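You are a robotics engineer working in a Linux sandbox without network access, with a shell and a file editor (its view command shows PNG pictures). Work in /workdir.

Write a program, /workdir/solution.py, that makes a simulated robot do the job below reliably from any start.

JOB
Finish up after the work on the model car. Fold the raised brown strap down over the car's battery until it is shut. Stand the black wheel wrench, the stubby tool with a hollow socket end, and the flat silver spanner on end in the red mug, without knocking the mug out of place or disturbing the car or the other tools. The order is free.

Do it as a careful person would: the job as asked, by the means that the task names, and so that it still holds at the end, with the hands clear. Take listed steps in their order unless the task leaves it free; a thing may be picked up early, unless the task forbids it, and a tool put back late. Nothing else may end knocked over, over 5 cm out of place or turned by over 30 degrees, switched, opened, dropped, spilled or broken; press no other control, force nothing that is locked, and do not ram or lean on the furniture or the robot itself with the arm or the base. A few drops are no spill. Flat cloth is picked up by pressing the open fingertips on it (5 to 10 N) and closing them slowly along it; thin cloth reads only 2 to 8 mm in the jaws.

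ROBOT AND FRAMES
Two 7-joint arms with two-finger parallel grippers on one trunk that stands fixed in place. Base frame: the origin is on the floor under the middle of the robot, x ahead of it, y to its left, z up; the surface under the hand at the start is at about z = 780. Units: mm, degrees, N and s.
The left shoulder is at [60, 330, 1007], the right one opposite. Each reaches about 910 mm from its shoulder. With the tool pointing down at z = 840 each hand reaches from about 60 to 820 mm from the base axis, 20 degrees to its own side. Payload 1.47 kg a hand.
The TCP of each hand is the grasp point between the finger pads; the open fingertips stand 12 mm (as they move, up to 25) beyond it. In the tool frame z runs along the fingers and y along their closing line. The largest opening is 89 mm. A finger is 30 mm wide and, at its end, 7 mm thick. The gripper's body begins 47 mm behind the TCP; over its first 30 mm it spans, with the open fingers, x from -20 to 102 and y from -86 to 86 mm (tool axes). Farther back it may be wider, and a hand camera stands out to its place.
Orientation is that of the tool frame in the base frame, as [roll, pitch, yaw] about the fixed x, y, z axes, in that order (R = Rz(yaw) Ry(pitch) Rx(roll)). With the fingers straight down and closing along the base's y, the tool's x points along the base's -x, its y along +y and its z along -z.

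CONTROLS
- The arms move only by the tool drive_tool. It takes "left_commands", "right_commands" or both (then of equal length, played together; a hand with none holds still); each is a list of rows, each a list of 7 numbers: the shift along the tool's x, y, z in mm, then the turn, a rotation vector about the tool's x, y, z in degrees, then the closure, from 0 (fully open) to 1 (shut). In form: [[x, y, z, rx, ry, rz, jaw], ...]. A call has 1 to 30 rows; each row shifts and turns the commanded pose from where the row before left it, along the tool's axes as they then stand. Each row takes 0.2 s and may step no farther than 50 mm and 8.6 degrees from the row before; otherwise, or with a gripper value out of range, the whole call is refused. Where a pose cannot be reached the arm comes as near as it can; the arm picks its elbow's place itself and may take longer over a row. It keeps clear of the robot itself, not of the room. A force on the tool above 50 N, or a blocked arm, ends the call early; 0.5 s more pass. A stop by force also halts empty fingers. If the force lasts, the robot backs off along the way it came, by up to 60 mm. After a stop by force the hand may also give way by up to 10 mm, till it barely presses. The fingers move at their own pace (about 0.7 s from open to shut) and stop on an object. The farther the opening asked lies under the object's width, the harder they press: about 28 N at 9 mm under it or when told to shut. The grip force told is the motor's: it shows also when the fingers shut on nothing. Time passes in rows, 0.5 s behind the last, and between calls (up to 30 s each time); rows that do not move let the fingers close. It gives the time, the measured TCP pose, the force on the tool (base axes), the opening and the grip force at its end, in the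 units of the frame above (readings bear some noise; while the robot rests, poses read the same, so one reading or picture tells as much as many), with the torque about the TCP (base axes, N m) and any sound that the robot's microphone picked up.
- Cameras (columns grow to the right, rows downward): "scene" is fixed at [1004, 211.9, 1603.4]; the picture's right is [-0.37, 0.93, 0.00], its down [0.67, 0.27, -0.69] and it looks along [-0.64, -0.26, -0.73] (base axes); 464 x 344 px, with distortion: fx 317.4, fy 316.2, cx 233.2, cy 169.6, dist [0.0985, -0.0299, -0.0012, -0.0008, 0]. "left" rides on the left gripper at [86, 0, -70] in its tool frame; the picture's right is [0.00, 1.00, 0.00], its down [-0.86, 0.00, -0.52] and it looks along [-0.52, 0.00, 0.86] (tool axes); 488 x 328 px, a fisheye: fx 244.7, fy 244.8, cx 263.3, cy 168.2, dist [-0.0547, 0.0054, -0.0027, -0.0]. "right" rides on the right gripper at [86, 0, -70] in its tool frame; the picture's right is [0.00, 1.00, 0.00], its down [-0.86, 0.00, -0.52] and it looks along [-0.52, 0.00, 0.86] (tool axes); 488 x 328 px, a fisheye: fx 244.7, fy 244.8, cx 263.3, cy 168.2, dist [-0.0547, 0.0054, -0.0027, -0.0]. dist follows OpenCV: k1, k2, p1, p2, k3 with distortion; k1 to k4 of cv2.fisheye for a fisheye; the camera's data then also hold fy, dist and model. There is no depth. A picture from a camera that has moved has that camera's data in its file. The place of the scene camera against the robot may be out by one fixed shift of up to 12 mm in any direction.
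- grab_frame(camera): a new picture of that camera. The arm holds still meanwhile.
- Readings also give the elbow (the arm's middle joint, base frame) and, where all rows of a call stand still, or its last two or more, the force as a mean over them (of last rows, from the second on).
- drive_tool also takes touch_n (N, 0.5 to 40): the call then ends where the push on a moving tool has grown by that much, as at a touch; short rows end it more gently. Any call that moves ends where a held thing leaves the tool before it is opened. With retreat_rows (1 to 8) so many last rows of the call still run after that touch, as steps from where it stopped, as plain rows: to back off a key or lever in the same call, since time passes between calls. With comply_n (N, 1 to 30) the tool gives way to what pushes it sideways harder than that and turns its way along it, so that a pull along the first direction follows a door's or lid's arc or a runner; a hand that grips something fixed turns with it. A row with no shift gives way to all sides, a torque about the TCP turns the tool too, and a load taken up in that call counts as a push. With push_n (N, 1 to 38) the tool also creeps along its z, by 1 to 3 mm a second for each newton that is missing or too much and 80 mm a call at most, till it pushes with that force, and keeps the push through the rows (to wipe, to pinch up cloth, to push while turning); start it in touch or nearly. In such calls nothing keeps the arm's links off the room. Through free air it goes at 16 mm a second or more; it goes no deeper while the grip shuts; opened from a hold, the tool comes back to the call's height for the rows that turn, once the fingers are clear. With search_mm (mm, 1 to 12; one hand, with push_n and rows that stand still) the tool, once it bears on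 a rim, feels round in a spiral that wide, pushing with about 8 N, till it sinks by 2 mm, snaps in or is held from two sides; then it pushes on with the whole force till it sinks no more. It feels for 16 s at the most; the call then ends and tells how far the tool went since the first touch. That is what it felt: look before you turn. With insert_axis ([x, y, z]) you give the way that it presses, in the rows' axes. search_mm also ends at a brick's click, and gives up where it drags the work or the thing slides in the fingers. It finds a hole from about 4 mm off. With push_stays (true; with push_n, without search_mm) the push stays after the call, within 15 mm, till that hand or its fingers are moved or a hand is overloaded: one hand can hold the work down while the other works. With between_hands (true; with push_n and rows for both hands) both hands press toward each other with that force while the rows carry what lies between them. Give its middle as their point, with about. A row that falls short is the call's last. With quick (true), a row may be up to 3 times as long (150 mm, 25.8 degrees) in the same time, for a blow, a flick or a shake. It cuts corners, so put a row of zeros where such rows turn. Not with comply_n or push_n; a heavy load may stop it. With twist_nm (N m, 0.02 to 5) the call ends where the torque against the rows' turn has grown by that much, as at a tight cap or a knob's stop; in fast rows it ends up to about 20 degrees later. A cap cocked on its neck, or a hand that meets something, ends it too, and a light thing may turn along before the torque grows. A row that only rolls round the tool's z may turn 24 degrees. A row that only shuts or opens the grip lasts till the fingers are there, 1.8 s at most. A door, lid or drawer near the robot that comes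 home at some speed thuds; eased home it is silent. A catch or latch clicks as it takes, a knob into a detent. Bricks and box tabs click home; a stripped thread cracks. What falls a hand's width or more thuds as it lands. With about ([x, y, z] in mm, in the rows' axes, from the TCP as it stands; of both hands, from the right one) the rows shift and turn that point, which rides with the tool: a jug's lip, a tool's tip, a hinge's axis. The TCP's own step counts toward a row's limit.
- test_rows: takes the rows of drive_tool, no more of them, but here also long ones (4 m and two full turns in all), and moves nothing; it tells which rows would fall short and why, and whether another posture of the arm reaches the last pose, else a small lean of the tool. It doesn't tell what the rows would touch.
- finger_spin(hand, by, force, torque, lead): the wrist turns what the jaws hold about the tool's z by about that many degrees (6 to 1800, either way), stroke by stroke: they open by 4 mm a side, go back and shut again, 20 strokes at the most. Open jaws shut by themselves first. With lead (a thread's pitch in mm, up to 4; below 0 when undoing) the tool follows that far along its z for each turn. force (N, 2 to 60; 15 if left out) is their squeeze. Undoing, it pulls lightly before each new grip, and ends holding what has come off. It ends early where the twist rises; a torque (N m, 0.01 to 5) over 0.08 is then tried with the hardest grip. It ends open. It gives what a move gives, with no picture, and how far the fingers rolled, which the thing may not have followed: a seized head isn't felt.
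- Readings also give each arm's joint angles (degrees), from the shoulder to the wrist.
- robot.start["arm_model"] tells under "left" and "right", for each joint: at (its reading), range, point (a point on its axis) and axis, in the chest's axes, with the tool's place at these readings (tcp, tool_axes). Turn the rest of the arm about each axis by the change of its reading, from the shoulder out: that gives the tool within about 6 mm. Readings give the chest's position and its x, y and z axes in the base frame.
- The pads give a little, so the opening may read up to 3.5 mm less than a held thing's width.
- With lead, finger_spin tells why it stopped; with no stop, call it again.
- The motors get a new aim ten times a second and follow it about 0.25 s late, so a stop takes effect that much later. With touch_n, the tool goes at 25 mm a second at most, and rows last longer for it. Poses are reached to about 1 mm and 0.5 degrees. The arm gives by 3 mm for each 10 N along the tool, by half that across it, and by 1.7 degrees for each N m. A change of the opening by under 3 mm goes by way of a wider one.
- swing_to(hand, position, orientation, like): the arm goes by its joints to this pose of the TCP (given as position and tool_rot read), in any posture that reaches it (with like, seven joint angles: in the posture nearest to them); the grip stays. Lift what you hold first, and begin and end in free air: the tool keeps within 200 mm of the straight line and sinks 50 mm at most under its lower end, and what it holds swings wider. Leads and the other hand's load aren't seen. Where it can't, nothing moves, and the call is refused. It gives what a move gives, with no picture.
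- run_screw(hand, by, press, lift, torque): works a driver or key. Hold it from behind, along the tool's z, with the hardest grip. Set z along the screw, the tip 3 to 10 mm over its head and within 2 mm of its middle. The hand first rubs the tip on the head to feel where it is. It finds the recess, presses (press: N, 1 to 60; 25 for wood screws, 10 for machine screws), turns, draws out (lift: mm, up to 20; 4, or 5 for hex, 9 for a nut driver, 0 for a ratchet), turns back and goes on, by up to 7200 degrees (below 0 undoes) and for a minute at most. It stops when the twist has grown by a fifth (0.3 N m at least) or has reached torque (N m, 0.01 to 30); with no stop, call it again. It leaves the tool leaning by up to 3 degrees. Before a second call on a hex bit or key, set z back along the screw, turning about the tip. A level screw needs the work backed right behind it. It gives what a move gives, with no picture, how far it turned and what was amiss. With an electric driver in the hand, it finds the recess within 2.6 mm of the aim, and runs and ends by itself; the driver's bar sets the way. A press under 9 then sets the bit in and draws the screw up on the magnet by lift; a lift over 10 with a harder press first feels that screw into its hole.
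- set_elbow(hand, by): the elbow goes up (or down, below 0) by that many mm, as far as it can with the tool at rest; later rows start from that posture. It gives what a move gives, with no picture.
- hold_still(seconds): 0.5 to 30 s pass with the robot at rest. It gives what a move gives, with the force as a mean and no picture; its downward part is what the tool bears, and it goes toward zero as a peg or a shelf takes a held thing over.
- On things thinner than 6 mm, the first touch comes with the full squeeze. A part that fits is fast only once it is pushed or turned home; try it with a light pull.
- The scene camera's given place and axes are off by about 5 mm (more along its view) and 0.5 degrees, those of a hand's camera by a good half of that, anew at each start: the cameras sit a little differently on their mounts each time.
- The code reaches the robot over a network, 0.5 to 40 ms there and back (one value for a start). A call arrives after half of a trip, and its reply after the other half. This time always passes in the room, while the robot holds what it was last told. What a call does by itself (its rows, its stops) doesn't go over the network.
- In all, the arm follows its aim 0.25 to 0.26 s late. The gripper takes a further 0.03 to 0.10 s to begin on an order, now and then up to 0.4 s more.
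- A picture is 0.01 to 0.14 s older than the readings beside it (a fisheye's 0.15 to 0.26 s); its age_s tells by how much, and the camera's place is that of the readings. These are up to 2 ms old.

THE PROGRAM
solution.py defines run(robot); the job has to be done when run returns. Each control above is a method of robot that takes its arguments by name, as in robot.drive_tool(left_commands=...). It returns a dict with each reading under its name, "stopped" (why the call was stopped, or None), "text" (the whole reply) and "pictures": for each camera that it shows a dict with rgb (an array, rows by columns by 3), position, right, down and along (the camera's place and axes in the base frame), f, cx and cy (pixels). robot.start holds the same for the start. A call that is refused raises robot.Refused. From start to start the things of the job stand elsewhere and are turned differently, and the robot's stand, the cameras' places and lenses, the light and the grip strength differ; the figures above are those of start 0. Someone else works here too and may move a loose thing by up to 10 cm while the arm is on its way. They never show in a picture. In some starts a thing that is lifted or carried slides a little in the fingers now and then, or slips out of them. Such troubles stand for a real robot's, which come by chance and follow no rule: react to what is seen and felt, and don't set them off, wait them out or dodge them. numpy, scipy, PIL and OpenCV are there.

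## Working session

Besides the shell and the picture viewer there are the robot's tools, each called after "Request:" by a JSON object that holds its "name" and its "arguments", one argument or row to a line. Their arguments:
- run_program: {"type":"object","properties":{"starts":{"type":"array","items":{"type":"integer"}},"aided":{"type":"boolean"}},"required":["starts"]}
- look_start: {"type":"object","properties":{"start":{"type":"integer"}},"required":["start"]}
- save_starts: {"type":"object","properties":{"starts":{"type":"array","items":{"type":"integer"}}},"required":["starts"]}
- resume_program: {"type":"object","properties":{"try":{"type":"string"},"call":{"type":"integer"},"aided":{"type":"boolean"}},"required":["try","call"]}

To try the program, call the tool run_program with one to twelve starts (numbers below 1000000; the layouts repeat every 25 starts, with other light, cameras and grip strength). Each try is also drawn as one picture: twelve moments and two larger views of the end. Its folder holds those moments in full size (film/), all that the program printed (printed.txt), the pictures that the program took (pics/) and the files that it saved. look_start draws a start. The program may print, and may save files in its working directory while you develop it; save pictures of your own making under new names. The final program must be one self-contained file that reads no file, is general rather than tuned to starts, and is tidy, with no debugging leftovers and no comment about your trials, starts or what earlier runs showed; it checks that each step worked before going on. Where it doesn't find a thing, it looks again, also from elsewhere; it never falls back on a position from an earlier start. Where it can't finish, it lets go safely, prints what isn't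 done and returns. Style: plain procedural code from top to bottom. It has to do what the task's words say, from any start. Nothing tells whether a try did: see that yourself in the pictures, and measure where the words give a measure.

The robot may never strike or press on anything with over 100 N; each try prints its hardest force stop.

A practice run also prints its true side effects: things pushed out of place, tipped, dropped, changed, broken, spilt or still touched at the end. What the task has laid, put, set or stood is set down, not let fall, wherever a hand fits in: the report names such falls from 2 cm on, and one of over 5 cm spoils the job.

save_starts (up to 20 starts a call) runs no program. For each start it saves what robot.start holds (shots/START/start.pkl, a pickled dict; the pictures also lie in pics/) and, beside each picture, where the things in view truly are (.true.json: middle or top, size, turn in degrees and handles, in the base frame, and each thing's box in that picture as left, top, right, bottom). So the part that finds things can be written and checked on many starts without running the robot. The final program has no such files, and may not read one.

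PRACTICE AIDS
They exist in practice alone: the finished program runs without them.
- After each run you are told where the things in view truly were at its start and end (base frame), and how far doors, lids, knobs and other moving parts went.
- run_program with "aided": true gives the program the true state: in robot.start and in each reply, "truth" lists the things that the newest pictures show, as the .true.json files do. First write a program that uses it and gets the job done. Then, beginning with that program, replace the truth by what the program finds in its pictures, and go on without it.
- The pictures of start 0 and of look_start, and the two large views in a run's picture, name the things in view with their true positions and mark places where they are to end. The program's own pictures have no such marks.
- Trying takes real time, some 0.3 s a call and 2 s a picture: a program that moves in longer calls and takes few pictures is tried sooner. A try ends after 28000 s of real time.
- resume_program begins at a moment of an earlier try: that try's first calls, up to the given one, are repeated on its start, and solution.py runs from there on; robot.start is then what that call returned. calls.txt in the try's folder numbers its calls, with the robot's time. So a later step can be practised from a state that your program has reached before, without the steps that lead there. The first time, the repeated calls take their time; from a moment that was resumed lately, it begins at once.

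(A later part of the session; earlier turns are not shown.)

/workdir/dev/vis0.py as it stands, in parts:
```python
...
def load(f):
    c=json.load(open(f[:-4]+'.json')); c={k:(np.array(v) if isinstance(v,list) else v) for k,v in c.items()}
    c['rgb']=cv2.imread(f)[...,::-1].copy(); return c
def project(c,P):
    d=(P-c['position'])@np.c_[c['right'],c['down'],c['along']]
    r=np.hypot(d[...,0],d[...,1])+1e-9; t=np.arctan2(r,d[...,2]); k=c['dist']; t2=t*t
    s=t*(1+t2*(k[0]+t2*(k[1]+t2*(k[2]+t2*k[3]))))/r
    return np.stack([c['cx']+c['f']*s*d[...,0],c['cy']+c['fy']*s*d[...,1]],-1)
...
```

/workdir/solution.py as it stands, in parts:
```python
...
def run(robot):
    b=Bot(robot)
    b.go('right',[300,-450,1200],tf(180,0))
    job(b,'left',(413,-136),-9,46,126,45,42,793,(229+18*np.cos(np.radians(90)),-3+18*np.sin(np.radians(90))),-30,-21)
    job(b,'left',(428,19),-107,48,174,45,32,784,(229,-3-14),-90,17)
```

View /workdir/view/a.png

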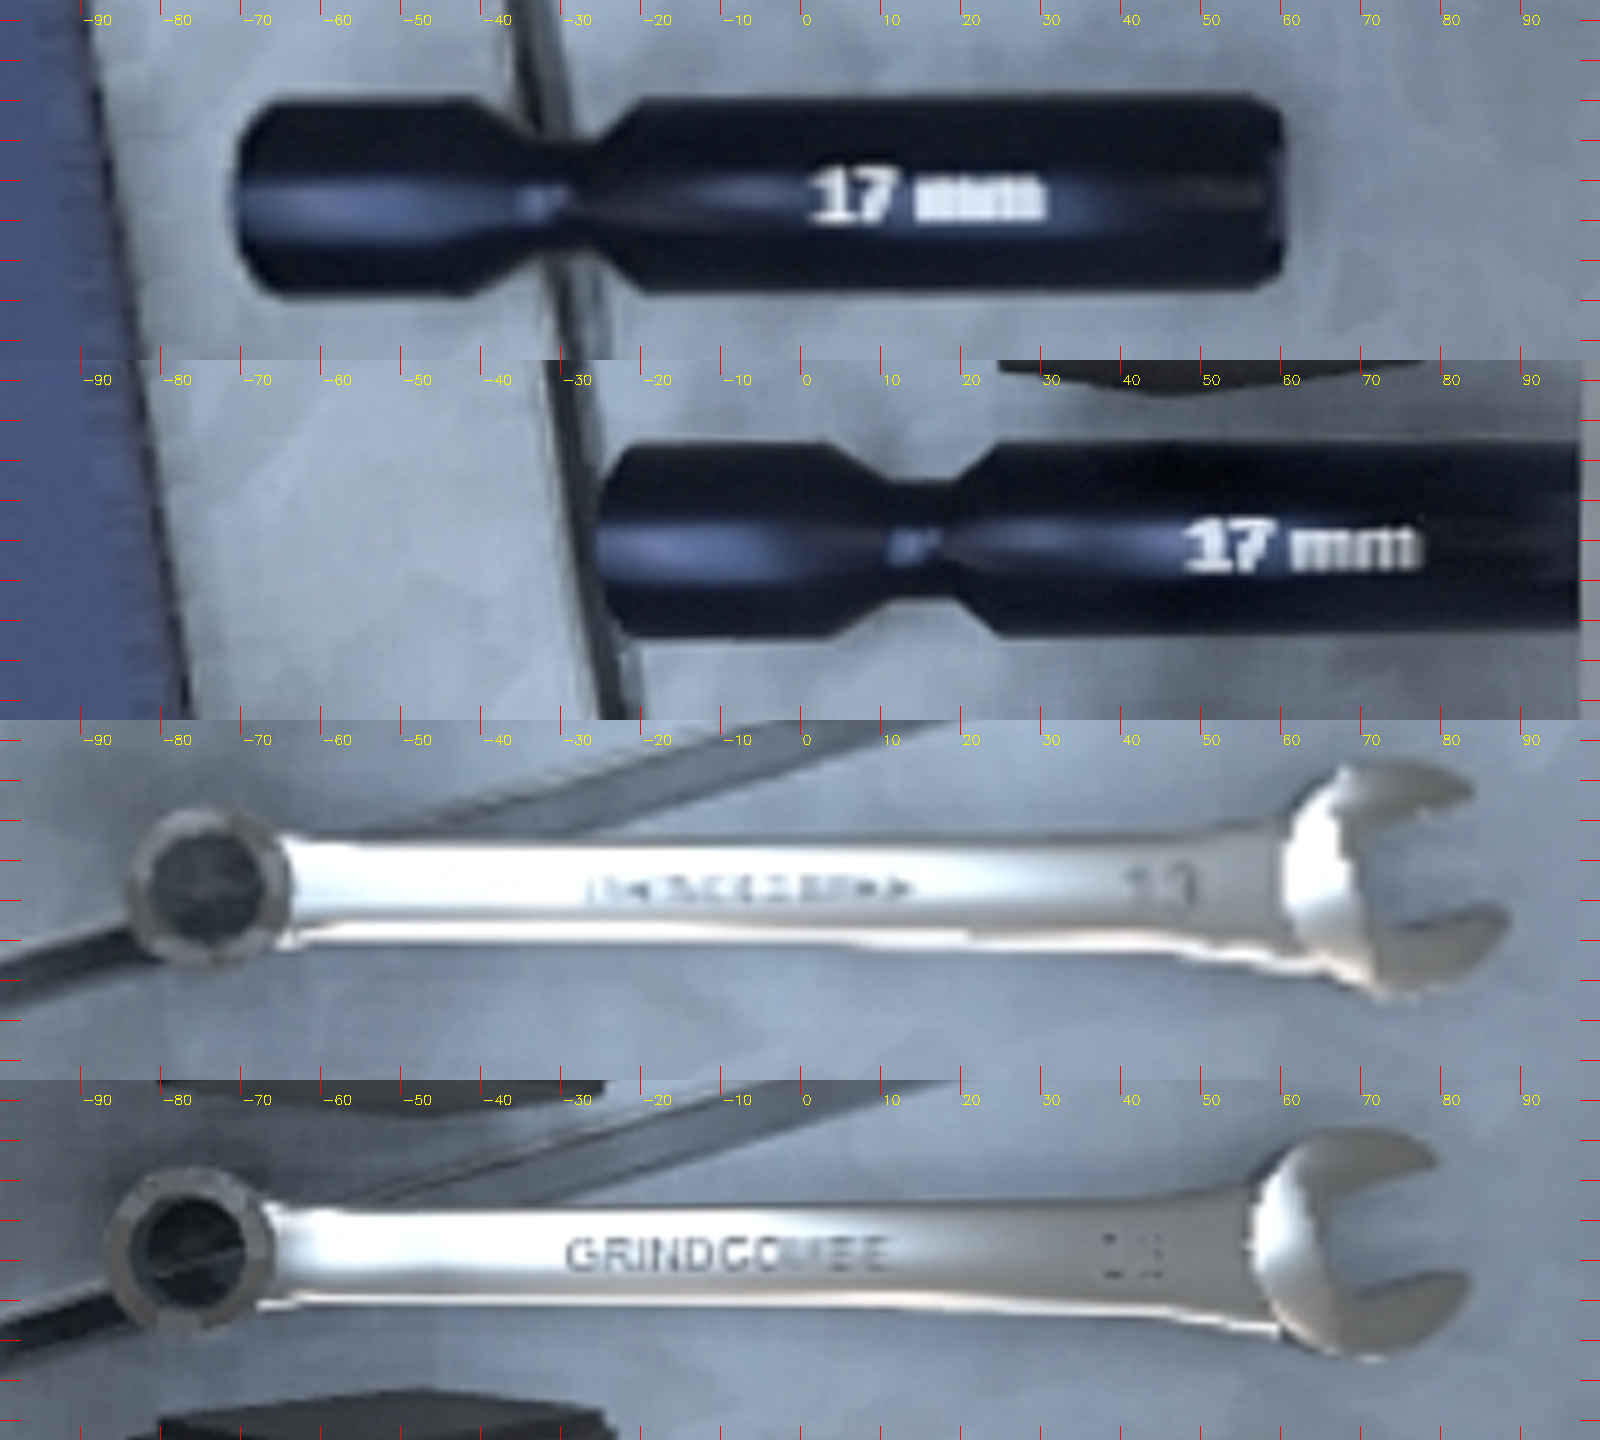

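```bash
cd /workdir; mkdir -p src; cat > src/a_head.py <<'E'
"""Shut the model car's battery strap and stand the wheel wrench and the spanner in the red mug.

Units: mm, degrees, N. A hand pose is [x, y, z, yaw, pitch]: yaw is the way the hand's camera side
faces, pitch how far the fingers lean from straight down toward that side.
"""
import itertools

import cv2
import numpy as np
from scipy.spatial.transform import Rotation

UP = np.array([0.0, 0.0, 1.0])
HANDS = ("left", "right")
SIDE = {"left": 1, "right": -1}
BENCH = 780.0
BENCH_AREA = (120.0, 760.0, -720.0, 720.0)
FULL_OPENING = 89.0
CAMERA = np.array([86.0, 0.0, -70.0])
CAMERA_LEAN = 31.3

MUG_RADIUS, MUG_INSIDE = 39.0, 35.0
MUG_FLOOR, MUG_RIM = BENCH + 7, BENCH + 95

# The car's frame: origin under the near rear wheel's outer face, x across the car, y to its front.
AXLE_HEIGHT = BENCH + 100
WHEELBASE = 330.0
HINGE = np.array([103.0, 27.0, AXLE_HEIGHT])
STRAP_LENGTH = 140.0

# Half widths along each tool: the wrench from socket to handle, the spanner from ring to open jaw.
WRENCH_PROFILE = np.array([[-63, 12.7], [-36, 12.7], [-29, 7.5], [-22, 7.5], [-16, 12.7], [60, 12.7], [63, 10]])
SPANNER_PROFILE = np.array([[-66, 6.4], [-55, 6.0], [0, 6.0], [20, 6.5], [45, 7.6], [58, 9.8]])
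LENGTH = {"wrench": 126.0, "spanner": 174.0}
AXIS_HEIGHT = {"wrench": 13.0, "spanner": 4.0}
GRIP_WIDTH = {"wrench": 26.0, "spanner": 13.0}


# ---------------------------------------------------------------- geometry

def unit(v):
    return v / (np.linalg.norm(v, axis=-1, keepdims=True) + 1e-9)


def heading(degrees):
    a = np.radians(degrees)
    return np.stack([np.cos(a), np.sin(a), np.zeros_like(a)], -1)


def bearing(v):
    return np.degrees(np.arctan2(v[..., 1], v[..., 0]))


def wrap(degrees):
    return (degrees + 180.0) % 360.0 - 180.0


def at_height(xy, z):
    xy = np.asarray(xy, float)[..., :2]
    return np.concatenate([xy, np.broadcast_to(z, xy.shape[:-1])[..., None]], -1)


def tool_axes(yaw, pitch):
    """The tool's axes as the columns of a matrix, for one pose or many."""
    yaw, pitch = np.broadcast_arrays(np.asarray(yaw, float), np.radians(pitch))
    ahead, c, s = heading(yaw), np.cos(pitch)[..., None], np.sin(pitch)[..., None]
    x, z = c * ahead + s * UP, s * ahead - c * UP
    return np.stack([x, np.cross(z, x), z], -1)


def pose_with(point, place, yaw, pitch):
    """The hand pose that brings a point of the tool frame to a place."""
    return np.r_[place - tool_axes(yaw, pitch) @ point, yaw, pitch]


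def raised(pose, by):
    return pose + np.array([0, 0, by, 0, 0])


def fingertip(opening):
    """How far the fingertips stand beyond the TCP; the fingers swing on 55 mm links."""
    return np.sqrt(55.0 ** 2 - (opening / 2 - 9) ** 2) - 30


def hand_boxes(opening):
    """The hand as boxes (low corner, high corner) in the tool frame, the fingers' ends first."""
    w, tip = opening / 2, fingertip(opening)
    boxes = []
    for low, high in (([-15, w, tip - 12], [15, w + 7, tip]),
                      ([-15, w, tip - 45], [15, w + 14, tip - 12]),
                      ([-20, w, -95], [20, w + 42, tip - 42])):
        boxes += [(low, high), ([low[0], -high[1], low[2]], [high[0], -low[1], high[2]])]
    boxes += [([-38, -54, -160], [38, 54, -49]), ([-58, -17, -128], [-38, 17, -80]),
              ([38, -24, -95], [104, 24, -47])]
    return np.array(boxes, float)


def box_corners(boxes):
    return np.stack([np.where(pick, boxes[:, 1], boxes[:, 0]) for pick in itertools.product((0, 1), repeat=3)], 1)


def on_car(car, points):
    """Points of the car's frame in the base frame; car is [x, y, yaw], or an array of such."""
    car, points = np.asarray(car, float)[..., None, :], np.atleast_2d(points)
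    return (at_height(car, 0.0) + points[..., :1] * heading(car[..., 2])
            + points[..., 1:2] * heading(car[..., 2] + 90) + points[..., 2:] * UP)


def climb(score, start, steps, levels=4):
    """Maximise a score, which rates many parameter rows at once, on ever finer grids."""
    best, steps = np.array(start, float), np.array(steps, float)
    grid = np.array(list(itertools.product(range(-2, 3), repeat=len(best))))
    grid = grid[np.argsort(np.abs(grid).sum(1), kind="stable")]
    for _ in range(levels):
        for _ in range(3):
            rates = score(best + grid * steps)
            move = grid[np.argmax(rates)]
            best = best + move * steps
            if np.abs(move).max() < 2:
                break
        steps /= 2
    return best, float(rates.max())
E
cat > src/b_see.py <<'E'


# ---------------------------------------------------------------- pictures

def project(view, points):
    """Pixel places of base-frame points in a hand camera's fisheye picture."""
    d = (points - view["position"]) @ view["axes"]
    r = np.hypot(d[..., 0], d[..., 1]) + 1e-9
    t, k = np.arctan2(r, d[..., 2]), view["dist"]
    t2 = np.minimum(t * t, 2.5)
    s = t * (1 + t2 * (k[0] + t2 * (k[1] + t2 * (k[2] + t2 * k[3])))) / r
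    return np.stack([view["cx"] + view["f"] * s * d[..., 0], view["cy"] + view["fy"] * s * d[..., 1]], -1)


def make_view(picture, tcp, axes, opening):
    """A picture with its planes of brightness, redness, warmth and usable pixels (not the own hand)."""
    view = {key: picture[key] for key in ("f", "fy", "cx", "cy", "dist")}
    view.update(position=np.array(picture["position"], float), tcp=tcp, tool_axes=axes,
                axes=np.column_stack([picture["right"], picture["down"], picture["along"]]))
    rgb = cv2.GaussianBlur(np.asarray(picture["rgb"], np.float32), (0, 0), 0.6)
    rows, cols = np.indices(rgb.shape[:2])
    usable = (np.hypot(cols - view["cx"], rows - view["cy"]) < 1.02 * view["f"]).astype(np.uint8)
    for corners in box_corners(hand_boxes(opening)[:7]):
        outline = cv2.convexHull(project(view, tcp + corners @ axes.T).round().astype(np.int32))
        cv2.fillConvexPoly(usable, outline, 0)
    usable = cv2.erode(usable, np.ones((9, 9), np.uint8))
    r, g, b = np.log(rgb + 12).transpose(2, 0, 1)
    view["planes"] = np.dstack([(r + g + b) / 3, r - g, g - b, usable]).astype(np.float32)
    return view


def sample(view, points):
    """Brightness, redness, warmth and usability where the points show in the picture."""
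    uv = project(view, points).astype(np.float32).reshape(-1, 2)
    padded = np.resize(uv, (-(-len(uv) // 512), 512, 2))
    values = cv2.remap(view["planes"], padded, None, cv2.INTER_LINEAR).reshape(-1, 4)[:len(uv)]
    light, red, warm, usable = np.moveaxis(values.reshape(*points.shape[:-1], 4), -1, 0)
    return light, red, warm, usable > 0.99


def step_across(view, points, normals, pixels):
    """What the planes gain from outside to inside an outline, and where that can be seen."""
    reach = np.linalg.norm(points - view["position"], axis=-1, keepdims=True) * pixels / view["f"]
    inner, outer = sample(view, points - reach * normals), sample(view, points + reach * normals)
    return inner[0] - outer[0], inner[1] - outer[1], inner[2] - outer[2], inner[3] & outer[3]


def soft(value, scale):
    return value / (np.abs(value) + scale)


def seen_mean(values, weights, seen, least):
    """Weighted mean over what is seen; it falls off when less than the least share is seen."""
    return (values * weights * seen).sum(-1) / np.maximum((weights * seen).sum(-1), least * weights.sum(-1))


def ground_grid(area, step, z):
    x, y = np.meshgrid(np.arange(area[0], area[1], step), np.arange(area[2], area[3], step), indexing="ij")
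    return np.dstack([x, y, np.full_like(x, z)])


def area_round(place, reach):
    return place[0] - reach, place[0] + reach, place[1] - reach, place[1] + reach


def peaks(rates, count, spacing):
    rates, found = rates.copy(), []
    for _ in range(count):
        i, j = np.unravel_index(np.argmax(rates), rates.shape)
        found.append((i, j))
        rates[max(0, i - spacing):i + spacing + 1, max(0, j - spacing):j + spacing + 1] = -np.inf
    return found


# ---------------------------------------------------------------- finding the tools

def tool_outline(name):
    """Rows of [along, across, normal along, normal across, weight] round a tool."""
    profile = WRENCH_PROFILE if name == "wrench" else SPANNER_PROFILE
    along = np.arange(profile[0, 0] + 2.0, profile[-1, 0] - 1, 3.0)
    half = np.interp(along, *profile.T)
    slope = np.interp(along + 0.5, *profile.T) - np.interp(along - 0.5, *profile.T)
    normals = unit(np.c_[-slope, np.ones_like(slope)])
    side = [np.c_[along, half, normals, np.where(np.abs(slope) > 0.4, 2.0, 1.0)]]
    if name == "wrench":
        side.append([[63 * end, across, end, 0, 2] for end in (-1, 1) for across in (1, 3, 5, 7)])
    else:
        for centre, radius, first, last, sign in ((-76.3, 10.6, 50, 180, 1), (-76.3, 7, 10, 180, -1),
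                                                  (73, 14.4, 55, 130, 1), (74, 7, 95, 180, -1)):
            out = heading(np.arange(first, last, 120.0 / radius))[:, :2]
            side.append(np.c_[[centre, 0] + radius * out, sign * out, np.full(len(out), 1.2 if sign > 0 else 0.7)])
    side = np.vstack(side)
    return np.vstack([side, side * [1, -1, 1, -1, 1]])


OUTLINE = {name: tool_outline(name) for name in LENGTH}


def rate_tool(view, name, centre, axis, flat, pixels=1.0, least=0.7):
    """How well the tool, at many centres and axes, fits the picture; flat is the way its flat side spans."""
    along, across, n_along, n_across, weights = OUTLINE[name].T
    centre, axis, flat = centre[:, None], axis[:, None], flat[:, None]
    points = centre + along[:, None] * axis
    if name == "wrench":
        sight = unit(points - view["position"])
        flat = unit(np.cross(axis, sight))
        toward = np.cross(axis, flat)
        rim = np.sqrt(np.where(along < 0, 12.7, 10.0) ** 2 - np.minimum(across ** 2, 100)) * (np.abs(n_along) == 1)
        points = points - toward * (rim * np.sign(along * (sight * axis).sum(-1) * (sight * toward).sum(-1)))[..., None]
    points = points + across[:, None] * flat
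    normals = n_along[:, None] * axis + n_across[:, None] * flat
    light, red, warm, seen = step_across(view, points, normals, pixels)
    if name == "wrench":
        return seen_mean(soft(-light, 0.3), weights, seen, least)
    edge = np.hypot(light, 2 * (red + warm))
    light, red, warm, _ = step_across(view, points, n_across[:, None] * axis - n_along[:, None] * flat, pixels)
    return seen_mean(soft(edge, 0.15) - 0.7 * soft(np.hypot(light, 2 * (red + warm)), 0.15), weights, seen, least)


def fit_lying(view, name, guess, steps=(2.0, 2.0, 1.5)):
    """Refine [x, y, yaw] of a tool that lies on the bench; gives it with its rating."""
    def rate(rows, pixels):
        return rate_tool(view, name, at_height(rows, BENCH + AXIS_HEIGHT[name]), heading(rows[:, 2]),
                         heading(rows[:, 2] + 90), pixels)
    size = np.linalg.norm(at_height(guess, BENCH) - view["position"]) / view["f"]
    rough, _ = climb(lambda rows: rate(rows, max(1.2, 2.5 / size)), guess, steps, 2)
    return climb(lambda rows: rate(rows, 1.2), rough, np.array(steps) / 3, 2)


def find_tool(view, name, area=BENCH_AREA):
    """Search an area for a lying tool by its outline, at every turn; gives [x, y, yaw] and a rating."""
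    step = 2.0
    grid = ground_grid(np.array(area) + [-90, 90, -90, 90], step, BENCH + AXIS_HEIGHT[name])
    light, red, warm, seen = sample(view, grid)
    seen = cv2.erode(seen.astype(np.uint8), np.ones((5, 5), np.uint8))
    slopes = [np.gradient(cv2.GaussianBlur(plane, (0, 0), 0.8)) for plane in (light, 2 * (red + warm))]
    if name == "wrench":
        size = np.hypot(*slopes[0]) + 0.1
        fields = [slopes[0][0] / size, slopes[0][1] / size]
    else:
        size = sum(gx * gx + gy * gy for gx, gy in slopes) + 0.04 ** 2
        fields = [sum(gx * gx - gy * gy for gx, gy in slopes) / size, sum(2 * gx * gy for gx, gy in slopes) / size]
    fields = [(field * seen).astype(np.float32) for field in fields]
    outline, half = OUTLINE[name], int(LENGTH[name] / 2 / step) + 3
    best, turn = np.full(seen.shape, -1.0), np.zeros(seen.shape)
    for yaw in np.arange(0.0, 360.0, 3.0):
        frame = heading(np.array([yaw, yaw + 90]))[:, :2]
        cells = tuple((np.round(outline[:, :2] @ frame / step).astype(int) + half).T)
        normal = heading(bearing(outline[:, 2:4] @ frame) * (1 if name == "wrench" else 2))
        rates = 0
        for i, field in enumerate(fields):
            kernel = np.zeros((2 * half + 1, 2 * half + 1), np.float32)
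            np.add.at(kernel, cells, normal[:, i] * outline[:, 4] / outline[:, 4].sum())
            rates = rates + cv2.filter2D(field, -1, kernel, borderType=cv2.BORDER_CONSTANT)
        turn[rates > best], best = yaw, np.maximum(best, rates)
    best[:45], best[-45:], best[:, :45], best[:, -45:] = -1, -1, -1, -1
    found = []
    for rank, (i, j) in enumerate(peaks(best, 4, 10)):
        for flip in (0, 180) if rank < 2 else (0,):
            place, rating = fit_lying(view, name, [*grid[i, j, :2], turn[i, j] + flip])
            found.append((place, rating * looks_like(view, name, place)))
    return max(found, key=lambda item: item[1])


def looks_like(view, name, place):
    """1 if the colour within the outline suits the tool (black, or bare metal), down to 0 if not."""
    along = np.linspace(-55, 55, 23)[:, None, None]
    across = np.array([-1.0, 1.0])[:, None] * (8 if name == "wrench" else 2.5)
    middle = at_height(place, BENCH + AXIS_HEIGHT[name])
    light, red, warm, seen = sample(view, middle + along * heading(place[2]) + across * heading(place[2] + 90))
    if seen.sum() < 12:
        return 0.0
    plain = (np.abs(red) < 0.3) & (np.abs(warm) < 0.45)
    bench = np.percentile(view["planes"][..., 0][view["planes"][..., 3] > 0], 75)
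    suits = plain & (light < bench - 0.8 if name == "wrench" else light > bench - 1.0)
    return float(np.clip((suits[seen].mean() - 0.4) / 0.45, 0, 1))


# ---------------------------------------------------------------- finding the mug

def rate_mug(view, places, pixels):
    """How well the mug at many places fits the red edges in the picture: its rim, sides and foot."""
    centre = at_height(places, 0.0)[:, None]
    offset = at_height(view["position"], 0.0) - centre
    distance = np.linalg.norm(offset, axis=-1)
    angles = np.arange(-172.5, 180, 15.0)
    out = heading(bearing(offset) + angles)
    facing = distance * np.cos(np.radians(angles)) - MUG_RADIUS
    thick = facing * (MUG_RIM - BENCH) / np.linalg.norm(at_height(places, MUG_RIM) - view["position"], axis=-1)[:, None]
    graze = np.degrees(np.arccos(MUG_RADIUS / np.maximum(distance, MUG_RADIUS)))
    sides = heading(bearing(offset) + graze * np.repeat([-1, 1], 5))
    heights = np.tile(np.linspace(BENCH + 12, MUG_RIM - 8, 5), 2)[:, None] * UP
    rim, foot = centre + MUG_RIM * UP, centre + (BENCH + 2) * UP
    points = np.concatenate([rim + MUG_RADIUS * out, rim + (MUG_RADIUS - 1.5) * out,
                             foot + (MUG_RADIUS - 1) * out, centre + MUG_RADIUS * sides + heights], 1)
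    above = view["position"][2] - MUG_RIM > 0.35 * distance[..., None]
    normals = np.concatenate([np.where(above, out, UP), np.where(above, -out, UP), unit(out - UP), sides], 1)
    weights = np.concatenate([(facing < 0) * above[..., 0] * 1.0, (thick > 2) * 1.0, (thick > 2) * 0.7,
                              np.clip(distance / 150 - 0.3, 0, 1) * np.ones(10)], 1)
    _, red, _, seen = step_across(view, points, normals, pixels)
    return seen_mean(soft(red, 0.2), weights, seen, 0.6)


def fit_mug(view, guess, step=3.0):
    size = np.linalg.norm(at_height(guess, MUG_RIM) - view["position"]) / view["f"]
    rough, _ = climb(lambda rows: rate_mug(view, rows, max(1.5, step / size)), guess[:2], [step, step], 2)
    return climb(lambda rows: rate_mug(view, rows, 1.5), rough, [1.0, 1.0], 3)


def find_mug(view, area=BENCH_AREA):
    """Search an area for the mug; gives the place of its axis and a rating."""
    grid = ground_grid(area, 4.0, MUG_RIM)
    near_red = np.zeros(grid.shape[:2], np.uint8)
    for drop in (0, 45):
        _, red, _, seen = sample(view, grid - drop * UP)
        near_red |= (red > 0.4) & seen
    near_red = cv2.dilate(near_red, np.ones((31, 31), np.uint8)) > 0
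    rates = np.full(near_red.shape, -1.0)
    pixels = max(2.0, 3.0 * view["f"] / max(view["position"][2] - MUG_RIM, 100))
    rates[near_red] = rate_mug(view, grid[near_red], pixels) if near_red.any() else 0
    return max((fit_mug(view, grid[i, j]) for i, j in peaks(rates, 3, 4)), key=lambda item: item[1])


# ---------------------------------------------------------------- finding the car and its strap

def rate_wheel(view, places, yaw):
    """How well a white rim in a black tyre, facing the robot, fits the picture at many places."""
    angles = np.radians(np.arange(0, 360, 15.0))[:, None]
    out = np.cos(angles) * heading(np.asarray(yaw, float) + 90)[..., None, :] + np.sin(angles) * UP
    centre = at_height(places, AXLE_HEIGHT)[..., None, :]
    hub, spokes, rim, tyre = (sample(view, centre + radius * out) for radius in (4, 28, 40, 50))
    gain = (soft(rim[0] - tyre[0], 0.6) + 0.5 * soft(spokes[0] - tyre[0], 0.6) + 0.3 * soft(spokes[0] - hub[0], 0.6)
            - np.abs(rim[1]) - np.abs(rim[2])) / 1.8
    return seen_mean(gain, np.ones(len(angles)), rim[3] & tyre[3] & spokes[3] & hub[3], 0.9)


def fit_car(views, guess):
    def rate(cars):
        wheels = on_car(cars, [[0, 0, 0], [0, WHEELBASE, 0]])
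        rates = np.array([rate_wheel(view, wheels, cars[:, 2:]) for view in views])
        return rates.max(0).mean(1) + 0.3 * np.maximum(rates, 0).sum((0, 2))
    car, _ = climb(rate, guess, [3.0, 3.0, 0.8], 4)
    wheels = on_car(car, [[0, 0, 0], [0, WHEELBASE, 0]])
    return car, float(np.max([rate_wheel(view, wheels, car[2]) for view in views], 0).min())


def find_car(views):
    """Find the car by its two near wheels; gives [x, y, yaw] and a rating."""
    step = 6.0
    grid = ground_grid((420.0, 900.0, -560.0, 640.0), step, AXLE_HEIGHT)
    rates = np.max([rate_wheel(view, grid, 0.0) for view in views], 0)
    front = cv2.dilate(rates, np.ones((3, 3), np.uint8))
    found = []
    for yaw in np.arange(-40.0, 41.0, 2.0):
        shift = np.round(WHEELBASE * heading(yaw + 90)[:2] / step).astype(int)
        pairs = rates + np.roll(front, -shift, (0, 1))
        i, j = np.unravel_index(np.argmax(pairs), pairs.shape)
        found.append((pairs[i, j], [*grid[i, j, :2], yaw]))
    return fit_car(views, max(found)[1])


def strap_point(angle, radius, above=0.0):
    """A point of the strap in the car's frame: so far from the hinge and so far over its middle plane."""
    c, s = np.cos(np.radians(angle)), np.sin(np.radians(angle))
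    return HINGE + np.stack(np.broadcast_arrays(0.0, radius * c - above * s, radius * s + above * c), -1)


def rate_strap(view, cars, angles):
    """How well a brown bar, at many car places and strap angles, fits the picture."""
    def brown(points):
        _, red, warm, seen = sample(view, points)
        return np.clip(np.minimum(warm + 0.05, 0.75 - red) / 0.3, 0, 1) * np.clip((red + 0.02) / 0.15, 0, 1), seen
    line = on_car(cars, strap_point(angles[:, None], np.linspace(12, STRAP_LENGTH - 6, 24), 1.0))
    across = heading(cars[:, 2])[:, None]
    normal = unit(np.cross(line[:, -1:] - line[:, :1], line - view["position"]))
    half = 9 * np.abs((normal * across).sum(-1, keepdims=True)) + 1
    pixel = np.linalg.norm(line - view["position"], axis=-1, keepdims=True) / view["f"]
    inside = [brown(line + k * half * normal) for k in (-0.7, 0, 0.7)]
    outside = [brown(line + k * (half + 1.5 * pixel) * normal)[0] for k in (-1, 1)]
    gain = sum(value for value, _ in inside) / 3 - sum(outside) / 2
    beyond, seen = brown(line[:, -1] + 12 * unit(line[:, -1] - line[:, 0]))
    return seen_mean(gain, np.ones(24), inside[1][1], 0.8) - 0.05 * beyond * seen


def fit_strap(views, car):
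    """Refine the car's place by its strap; gives the car, the strap's angle and a rating."""
    def rate(rows):
        cars = np.c_[rows[:, :2], np.full(len(rows), car[2])]
        drift = np.linalg.norm(rows[:, :2] - car[:2], axis=1)
        return np.mean([rate_strap(view, cars, rows[:, 2]) for view in views], 0) - 0.1 * (drift / 12) ** 2
    grid = np.array(list(itertools.product(range(-9, 10, 3), range(-9, 10, 3), range(0, 104, 2)))) + [*car[:2], 0]
    best, rating = climb(rate, grid[np.argmax(rate(grid))], [1.5, 1.5, 1.0], 2)
    return np.r_[best[:2], car[2]], best[2], rating
E
cat > dev/off.py <<'E'
import pickle,json,numpy as np,cv2,time,glob,os
from scipy.spatial.transform import Rotation
G={}
for f in sorted(glob.glob('/workdir/src/[a-z]_*.py')): exec(compile(open(f).read(),f,'exec'),G)
globals().update(G)
np.set_printoptions(precision=1,suppress=True,linewidth=170)
def start_views(s):
    d=pickle.load(open(f'/workdir/shots/{s}/start.pkl','rb')); th={}
    for c in('scene','left','right'):
        for t in json.load(open(f'/workdir/shots/{s}/pics/000_{c}.true.json'))['things']: th[t['name']]=t
    V={h:make_view(d['pictures'][h],np.array(d[h+'_position']),Rotation.from_euler('xyz',d[h+'_tool_rot'],degrees=True).as_matrix(),d[h+'_opening']) for h in HANDS}
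    for h in HANDS: V[h]['rgb']=d['pictures'][h]['rgb']
    return d,V,th
def mug_axis(t): return np.array(t['centre'][:2])-18.6*heading(t['yaw'])[:2]
E
cat > dev/t3.py <<'E'
from off import *
for s in range(25):
    d,V,th=start_views(s); o=f'{s:2d}'; t0=time.time()
    for name,tn in(('wrench','wheel wrench'),('spanner','spanner')):
        for h in HANDS:
            p,r=find_tool(V[h],name); t=th[tn]; e=np.linalg.norm(p[:2]-t['centre'][:2])
            o+=f' {name[0]}{h[0]} {r:.2f} '+(f'{e:3.0f},{wrap(p[2]-t["yaw"]):4.0f}' if e<25 else '  WRONG ')
    for h in HANDS:
        p,r=find_mug(V[h]); e=np.linalg.norm(p-mug_axis(th['mug'])); o+=f' m{h[0]} {r:.2f} {e:3.0f}'
    car,r=find_car(list(V.values())); pv=th['left battery strap']['pivot']
    c2,a,r2=fit_strap([V['right']],car)
    print(o,'car %.2f'%r,(on_car(car,HINGE)[0]-pv)[:2],'%.1f'%car[2],'strap %.2f %.0f'%(r2,a),'%.0fs'%(time.time()-t0),flush=True)
E
cd dev; python3 t3.py
```

```text
 0 wl 0.73   2,   0 wr 0.76   5,   0 sl 0.48   1,  -1 sr 0.52   4,   1 ml 0.49   4 mr 0.42   3 car 0.56 [-1.5 -1.4] -0.1 strap 0.60 58 31s
 1 wl 0.74   5,   0 wr 0.38   3,  -0 sl 0.49   6,   0 sr 0.51   3,   0 ml 0.42   7 mr 0.35   3 car 0.56 [-3.8 -0.4] 0.1 strap 0.35 58 33s
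 2 wl 0.74   1,   0 wr 0.78   3,   0 sl 0.52   2,   0 sr 0.46   3,   0 ml 0.46   1 mr 0.43   2 car 0.56 [-1.1  0.2] 0.0 strap 0.64 60 33s
 3 wl 0.70   6,  -0 wr 0.74   2,   0 sl 0.52   4,   1 sr 0.19   WRONG  ml 0.39   5 mr 0.45   4 car 0.57 [2.6 0.1] 1.3 strap 0.10 58 34s
 4 wl 0.70   3,   0 wr 0.47   WRONG  sl 0.49   4,   0 sr 0.43   7,   1 ml 0.45   3 mr 0.28   5 car 0.55 [1.3 0.9] 0.2 strap 0.56 58 36s
 5 wl 0.67   3,   0 wr 0.50   WRONG  sl 0.52   5,  -2 sr 0.44   4,   2 ml 0.44   3 mr 0.37   2 car 0.57 [-5.  -0.6] 0.1 strap 0.59 60 29s
 6 wl 0.68   2,   0 wr 0.38   1,   0 sl 0.46   0,   0 sr 0.20   WRONG  ml 0.51   2 mr 0.42   1 car 0.59 [ 0.7 -1.1] -0.1 strap 0.60 59 29s
 7 wl 0.68   1,   1 wr 0.72   3,   0 sl 0.52   1,   1 sr 0.49   6,   2 ml 0.35   2 mr 0.43   4 car 0.56 [3.6 1.1] 0.1 strap 0.56 59 30s
 8 wl 0.55   3,   0 wr 0.73   1,  -0 sl 0.53   4,  -2 sr 0.45  12,  -0 ml 0.50   1 mr 0.39   2 car 0.56 [1.5 1.7] 0.6 strap 0.06 56 30s
 9 wl 0.46   WRONG  wr 0.48   WRONG  sl 0.54   2,   0 sr 0.48   3,   2 ml 0.50   4 mr 0.44   3 car 0.51 [ 3.8 -1.8] 0.6 strap 0.67 59 36s
10 wl 0.42  15,  12 wr 0.45   WRONG  sl 0.48   4,  -1 sr 0.40   WRONG  ml 0.44   3 mr 0.41   6 car 0.57 [-2.  -0.6] 0.1 strap 0.54 58 25s
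11 wl 0.69   7,  -2 wr 0.75   1,   0 sl 0.55   6,  -0 sr 0.16   WRONG  ml 0.45   6 mr 0.48   2 car 0.50 [-0.8 -1.6] 0.2 strap 0.62 58 28s
12 wl 0.47   3,   2 wr 0.64   5,   1 sl 0.52   3,  -1 sr 0.42  11,  -2 ml 0.44   2 mr 0.20 480 car 0.55 [1.5 0.7] 0.6 strap 0.22 54 28s
13 wl 0.75   6,   0 wr 0.40   WRONG  sl 0.51   7,   0 sr 0.50   5,  -1 ml 0.52   6 mr 0.30 709 car 0.56 [ 4.2 -1.9] 1.4 strap 0.67 58 39s
14 wl 0.69   4,  -0 wr 0.66   2,   0 sl 0.54   2,   0 sr 0.42   2,   1 ml 0.36   3 mr 0.39   2 car 0.53 [-1.4 -2.7] 0.4 strap 0.49 60 40s
15 wl 0.54   5,   0 wr 0.66   9,   0 sl 0.47   3,  -0 sr 0.49   6,   2 ml 0.48   5 mr 0.39   4 car 0.56 [-8.  -4.5] -1.8 strap 0.64 58 30s
16 wl 0.50   2,  -0 wr 0.50   4,  -1 sl 0.50   2,   0 sr 0.52   2,   0 ml 0.49   2 mr 0.37   4 car 0.59 [-2.   0.2] 0.2 strap 0.50 56 28s
17 wl 0.61   6,   1 wr 0.60   7,  -0 sl 0.51   4,  -0 sr 0.50   4,   1 ml 0.51   6 mr 0.49   4 car 0.58 [ 1.5 -1.3] 1.0 strap 0.02 68 33s
Still running in the background as job /tmp/bash_jobs.1000/a58ca7d2062e (pid 1369).
```

```bash
cd /workdir/dev; sleep 200; cat /tmp/bash_jobs.1000/a58ca7d2062e/stdout | tail -7; cat > t4.py <<'E'
from off import *
np.set_printoptions(precision=2)
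for s in (1,4,5,6,9,10,13,17,20):
    d,V,th=start_views(s)
    for h in HANDS:
      for name,tn in(('wrench','wheel wrench'),('spanner','spanner')):
        view=V[h]; t=th[tn]; place,r=fit_lying(view,name,[*t['centre'][:2],t['yaw']])
        along = np.linspace(-55, 55, 23)[:, None, None]
        across = np.array([-1.0, 1.0])[:, None] * (8 if name == "wrench" else 2.5)
        light, red, warm, seen = sample(view, at_height(place, BENCH + AXIS_HEIGHT[name]) + along * heading(place[2]) + across * heading(place[2] + 90))
        bench = np.percentile(view["planes"][..., 0][view["planes"][..., 3] > 0], 75)
        if name=='wrench' or h=='left': print(s,h[0],name[0],'%.2f'%r,'seen %.2f'%seen.mean(),'light',np.percentile(light-bench,[10,50,90]),'red',np.percentile(red,[10,50,90]),'warm',np.percentile(warm,[10,50,90]))
import cProfile
cProfile.run("find_tool(V['left'],'wrench');find_mug(V['left']);find_car(list(V.values()))",'/tmp/p')
import pstats; pstats.Stats('/tmp/p').sort_stats('cumtime').print_stats(10)
E
python3 t4.py | cut -c1-150 | grep -v '^$'
```

```text
17 wl 0.61   6,   1 wr 0.60   7,  -0 sl 0.51   4,  -0 sr 0.50   4,   1 ml 0.51   6 mr 0.49   4 car 0.58 [ 1.5 -1.3] 1.0 strap 0.02 68 33s
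18 wl 0.74   3,  -2 wr 0.76   4,  -1 sl 0.44   2,  -1 sr 0.43   3,  -2 ml 0.50   2 mr 0.26 301 car 0.58 [-2.6 -4.1] -0.4 strap 0.00 0 36s
19 wl 0.66   5,  -0 wr 0.78   6,  -0 sl 0.43   0,   0 sr 0.48   3,   0 ml 0.46   4 mr 0.50   5 car 0.53 [-5.5 -3.4] -0.5 strap 0.00 22 33s
20 wl 0.71   7,   0 wr 0.74   2,   0 sl 0.55   6,  -0 sr 0.43   5,  -2 ml 0.42   6 mr 0.35   3 car 0.55 [-2.8 -2.8] 0.4 strap 0.29 54 34s
21 wl 0.63   9,   0 wr 0.72   7,   0 sl 0.48   7,   0 sr 0.43   6,  -0 ml 0.51   6 mr 0.40   4 car 0.57 [-0.1 -1.8] 1.2 strap 0.00 6 35s
22 wl 0.73   1,  -1 wr 0.67   5,   0 sl 0.51   5,   0 sr 0.40   WRONG  ml 0.45   3 mr 0.35   7 car 0.55 [-4.3 -3.9] -0.2 strap 0.54 58 35s
23 wl 0.51   6,  -1 wr 0.48   WRONG  sl 0.52   3,   1 sr 0.47   8,   1 ml 0.40   3 mr 0.39   5 car 0.54 [-4.2  0.3] 0.1 strap 0.70 59 36s
1 l w 0.74 seen 1.00 light [-1.7  -1.21 -0.82] red [-0.2  -0.16 -0.11] warm [-0.29 -0.22 -0.13]
1 l s 0.49 seen 1.00 light [0.39 0.49 0.61] red [-0.1  -0.08 -0.03] warm [-0.06 -0.04 -0.  ]
1 r w 0.75 seen 1.00 light [-1.78 -0.94 -0.6 ] red [-0.17 -0.13 -0.09] warm [-0.33 -0.24 -0.14]
4 l w 0.70 seen 1.00 light [-1.7  -1.38 -0.89] red [-0.14 -0.07 -0.03] warm [-0.31 -0.21 -0.1 ]
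4 l s 0.49 seen 1.00 light [0.3  0.48 0.57] red [-0.01 -0.    0.  ] warm [-0.04 -0.02 -0.01]
4 r w 0.67 seen 1.00 light [-1.75 -0.91 -0.42] red [-0.24 -0.16 -0.14] warm [-0.37 -0.26 -0.18]
5 l w 0.71 seen 1.00 light [-1.59 -1.36 -0.62] red [-0.24 -0.16 -0.12] warm [-0.3  -0.17 -0.12]
5 l s 0.52 seen 1.00 light [0.29 0.42 0.46] red [-0.09 -0.06 -0.05] warm [-0.03 -0.01 -0.01]
5 r w 0.69 seen 1.00 light [-1.52 -0.94 -0.59] red [-0.25 -0.15 -0.13] warm [-0.3  -0.2  -0.14]
6 l w 0.68 seen 1.00 light [-1.49 -1.13 -0.87] red [-0.15 -0.12 -0.07] warm [-0.28 -0.24 -0.15]
6 l s 0.46 seen 1.00 light [0.13 0.29 0.45] red [-0.1  -0.09 -0.07] warm [-0.09 -0.08 -0.02]
6 r w 0.74 seen 1.00 light [-1.5  -0.88 -0.68] red [-0.15 -0.09 -0.06] warm [-0.32 -0.22 -0.17]
9 l w 0.70 seen 1.00 light [-1.64 -1.14 -0.73] red [-0.45 -0.35 -0.28] warm [-0.47 -0.37 -0.32]
9 l s 0.54 seen 1.00 light [0.44 0.48 0.51] red [-0.17 -0.16 -0.15] warm [-0.08 -0.04 -0.01]
9 r w 0.71 seen 1.00 light [-1.6  -0.86 -0.54] red [-0.22 -0.13 -0.11] warm [-0.41 -0.27 -0.24]
10 l w 0.62 seen 1.00 light [-1.59 -0.94 -0.78] red [-0.18 -0.15 -0.13] warm [-0.28 -0.24 -0.18]
10 l s 0.48 seen 1.00 light [0.1  0.39 0.46] red [-0.1  -0.08 -0.07] warm [-0.06 -0.05 -0.04]
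10 r w 0.70 seen 1.00 light [-1.61 -1.2  -0.6 ] red [-0.19 -0.13 -0.09] warm [-0.24 -0.2  -0.08]
13 l w 0.75 seen 1.00 light [-1.95 -1.6  -0.95] red [-0.11 -0.07 -0.03] warm [-0.27 -0.18 -0.13]
13 l s 0.51 seen 1.00 light [0.44 0.58 0.69] red [-0.05 -0.02  0.03] warm [-0.04 -0.02  0.01]
13 r w 0.61 seen 0.50 light [-4.81 -3.36 -1.76] red [-0.17 -0.03  0.  ] warm [-0.31 -0.06  0.  ]
17 l w 0.61 seen 1.00 light [-1.75 -1.41 -0.84] red [-0.16 -0.12 -0.07] warm [-0.24 -0.19 -0.1 ]
17 l s 0.51 seen 1.00 light [0.45 0.53 0.6 ] red [-0.08 -0.06 -0.03] warm [-0.06 -0.04 -0.03]
17 r w 0.70 seen 1.00 light [-1.88 -1.06 -0.62] red [-0.16 -0.11 -0.05] warm [-0.31 -0.22 -0.08]
20 l w 0.71 seen 1.00 light [-1.74 -1.32 -1.04] red [-0.28 -0.22 -0.16] warm [-0.34 -0.23 -0.15]
20 l s 0.55 seen 1.00 light [0.41 0.51 0.63] red [-0.1  -0.08 -0.06] warm [-0.07 -0.05 -0.02]
20 r w 0.74 seen 1.00 light [-1.8  -1.34 -0.99] red [-0.21 -0.16 -0.12] warm [-0.31 -0.24 -0.17]
Mon Dec 21 23:41:46 2026    /tmp/p
         36526 function calls (36520 primitive calls) in 12.553 seconds
   Ordered by: cumulative time
   List reduced from 200 to 10 due to restriction <10>
   ncalls  tottime  percall  cumtime  percall filename:lineno(function)
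        1    0.000    0.000   12.553   12.553 {built-in method builtins.exec}
        1    0.002    0.002   12.553   12.553 <string>:1(<module>)
        1    0.504    0.504   10.097   10.097 /workdir/src/b_see.py:130(find_tool)
      240    8.854    0.037    8.854    0.037 {filter2D}
        1    0.006    0.006    1.715    1.715 /workdir/src/b_see.py:210(find_mug)
       20    0.359    0.018    1.685    0.084 /workdir/src/b_see.py:181(rate_mug)
      191    0.052    0.000    1.669    0.009 /workdir/src/b_see.py:32(sample)
       63    0.266    0.004    1.418    0.023 /workdir/src/b_see.py:41(step_across)
      191    1.083    0.006    1.232    0.006 /workdir/src/b_see.py:5(project)
        1    0.003    0.003    0.740    0.740 /workdir/src/b_see.py:247(find_car)
```

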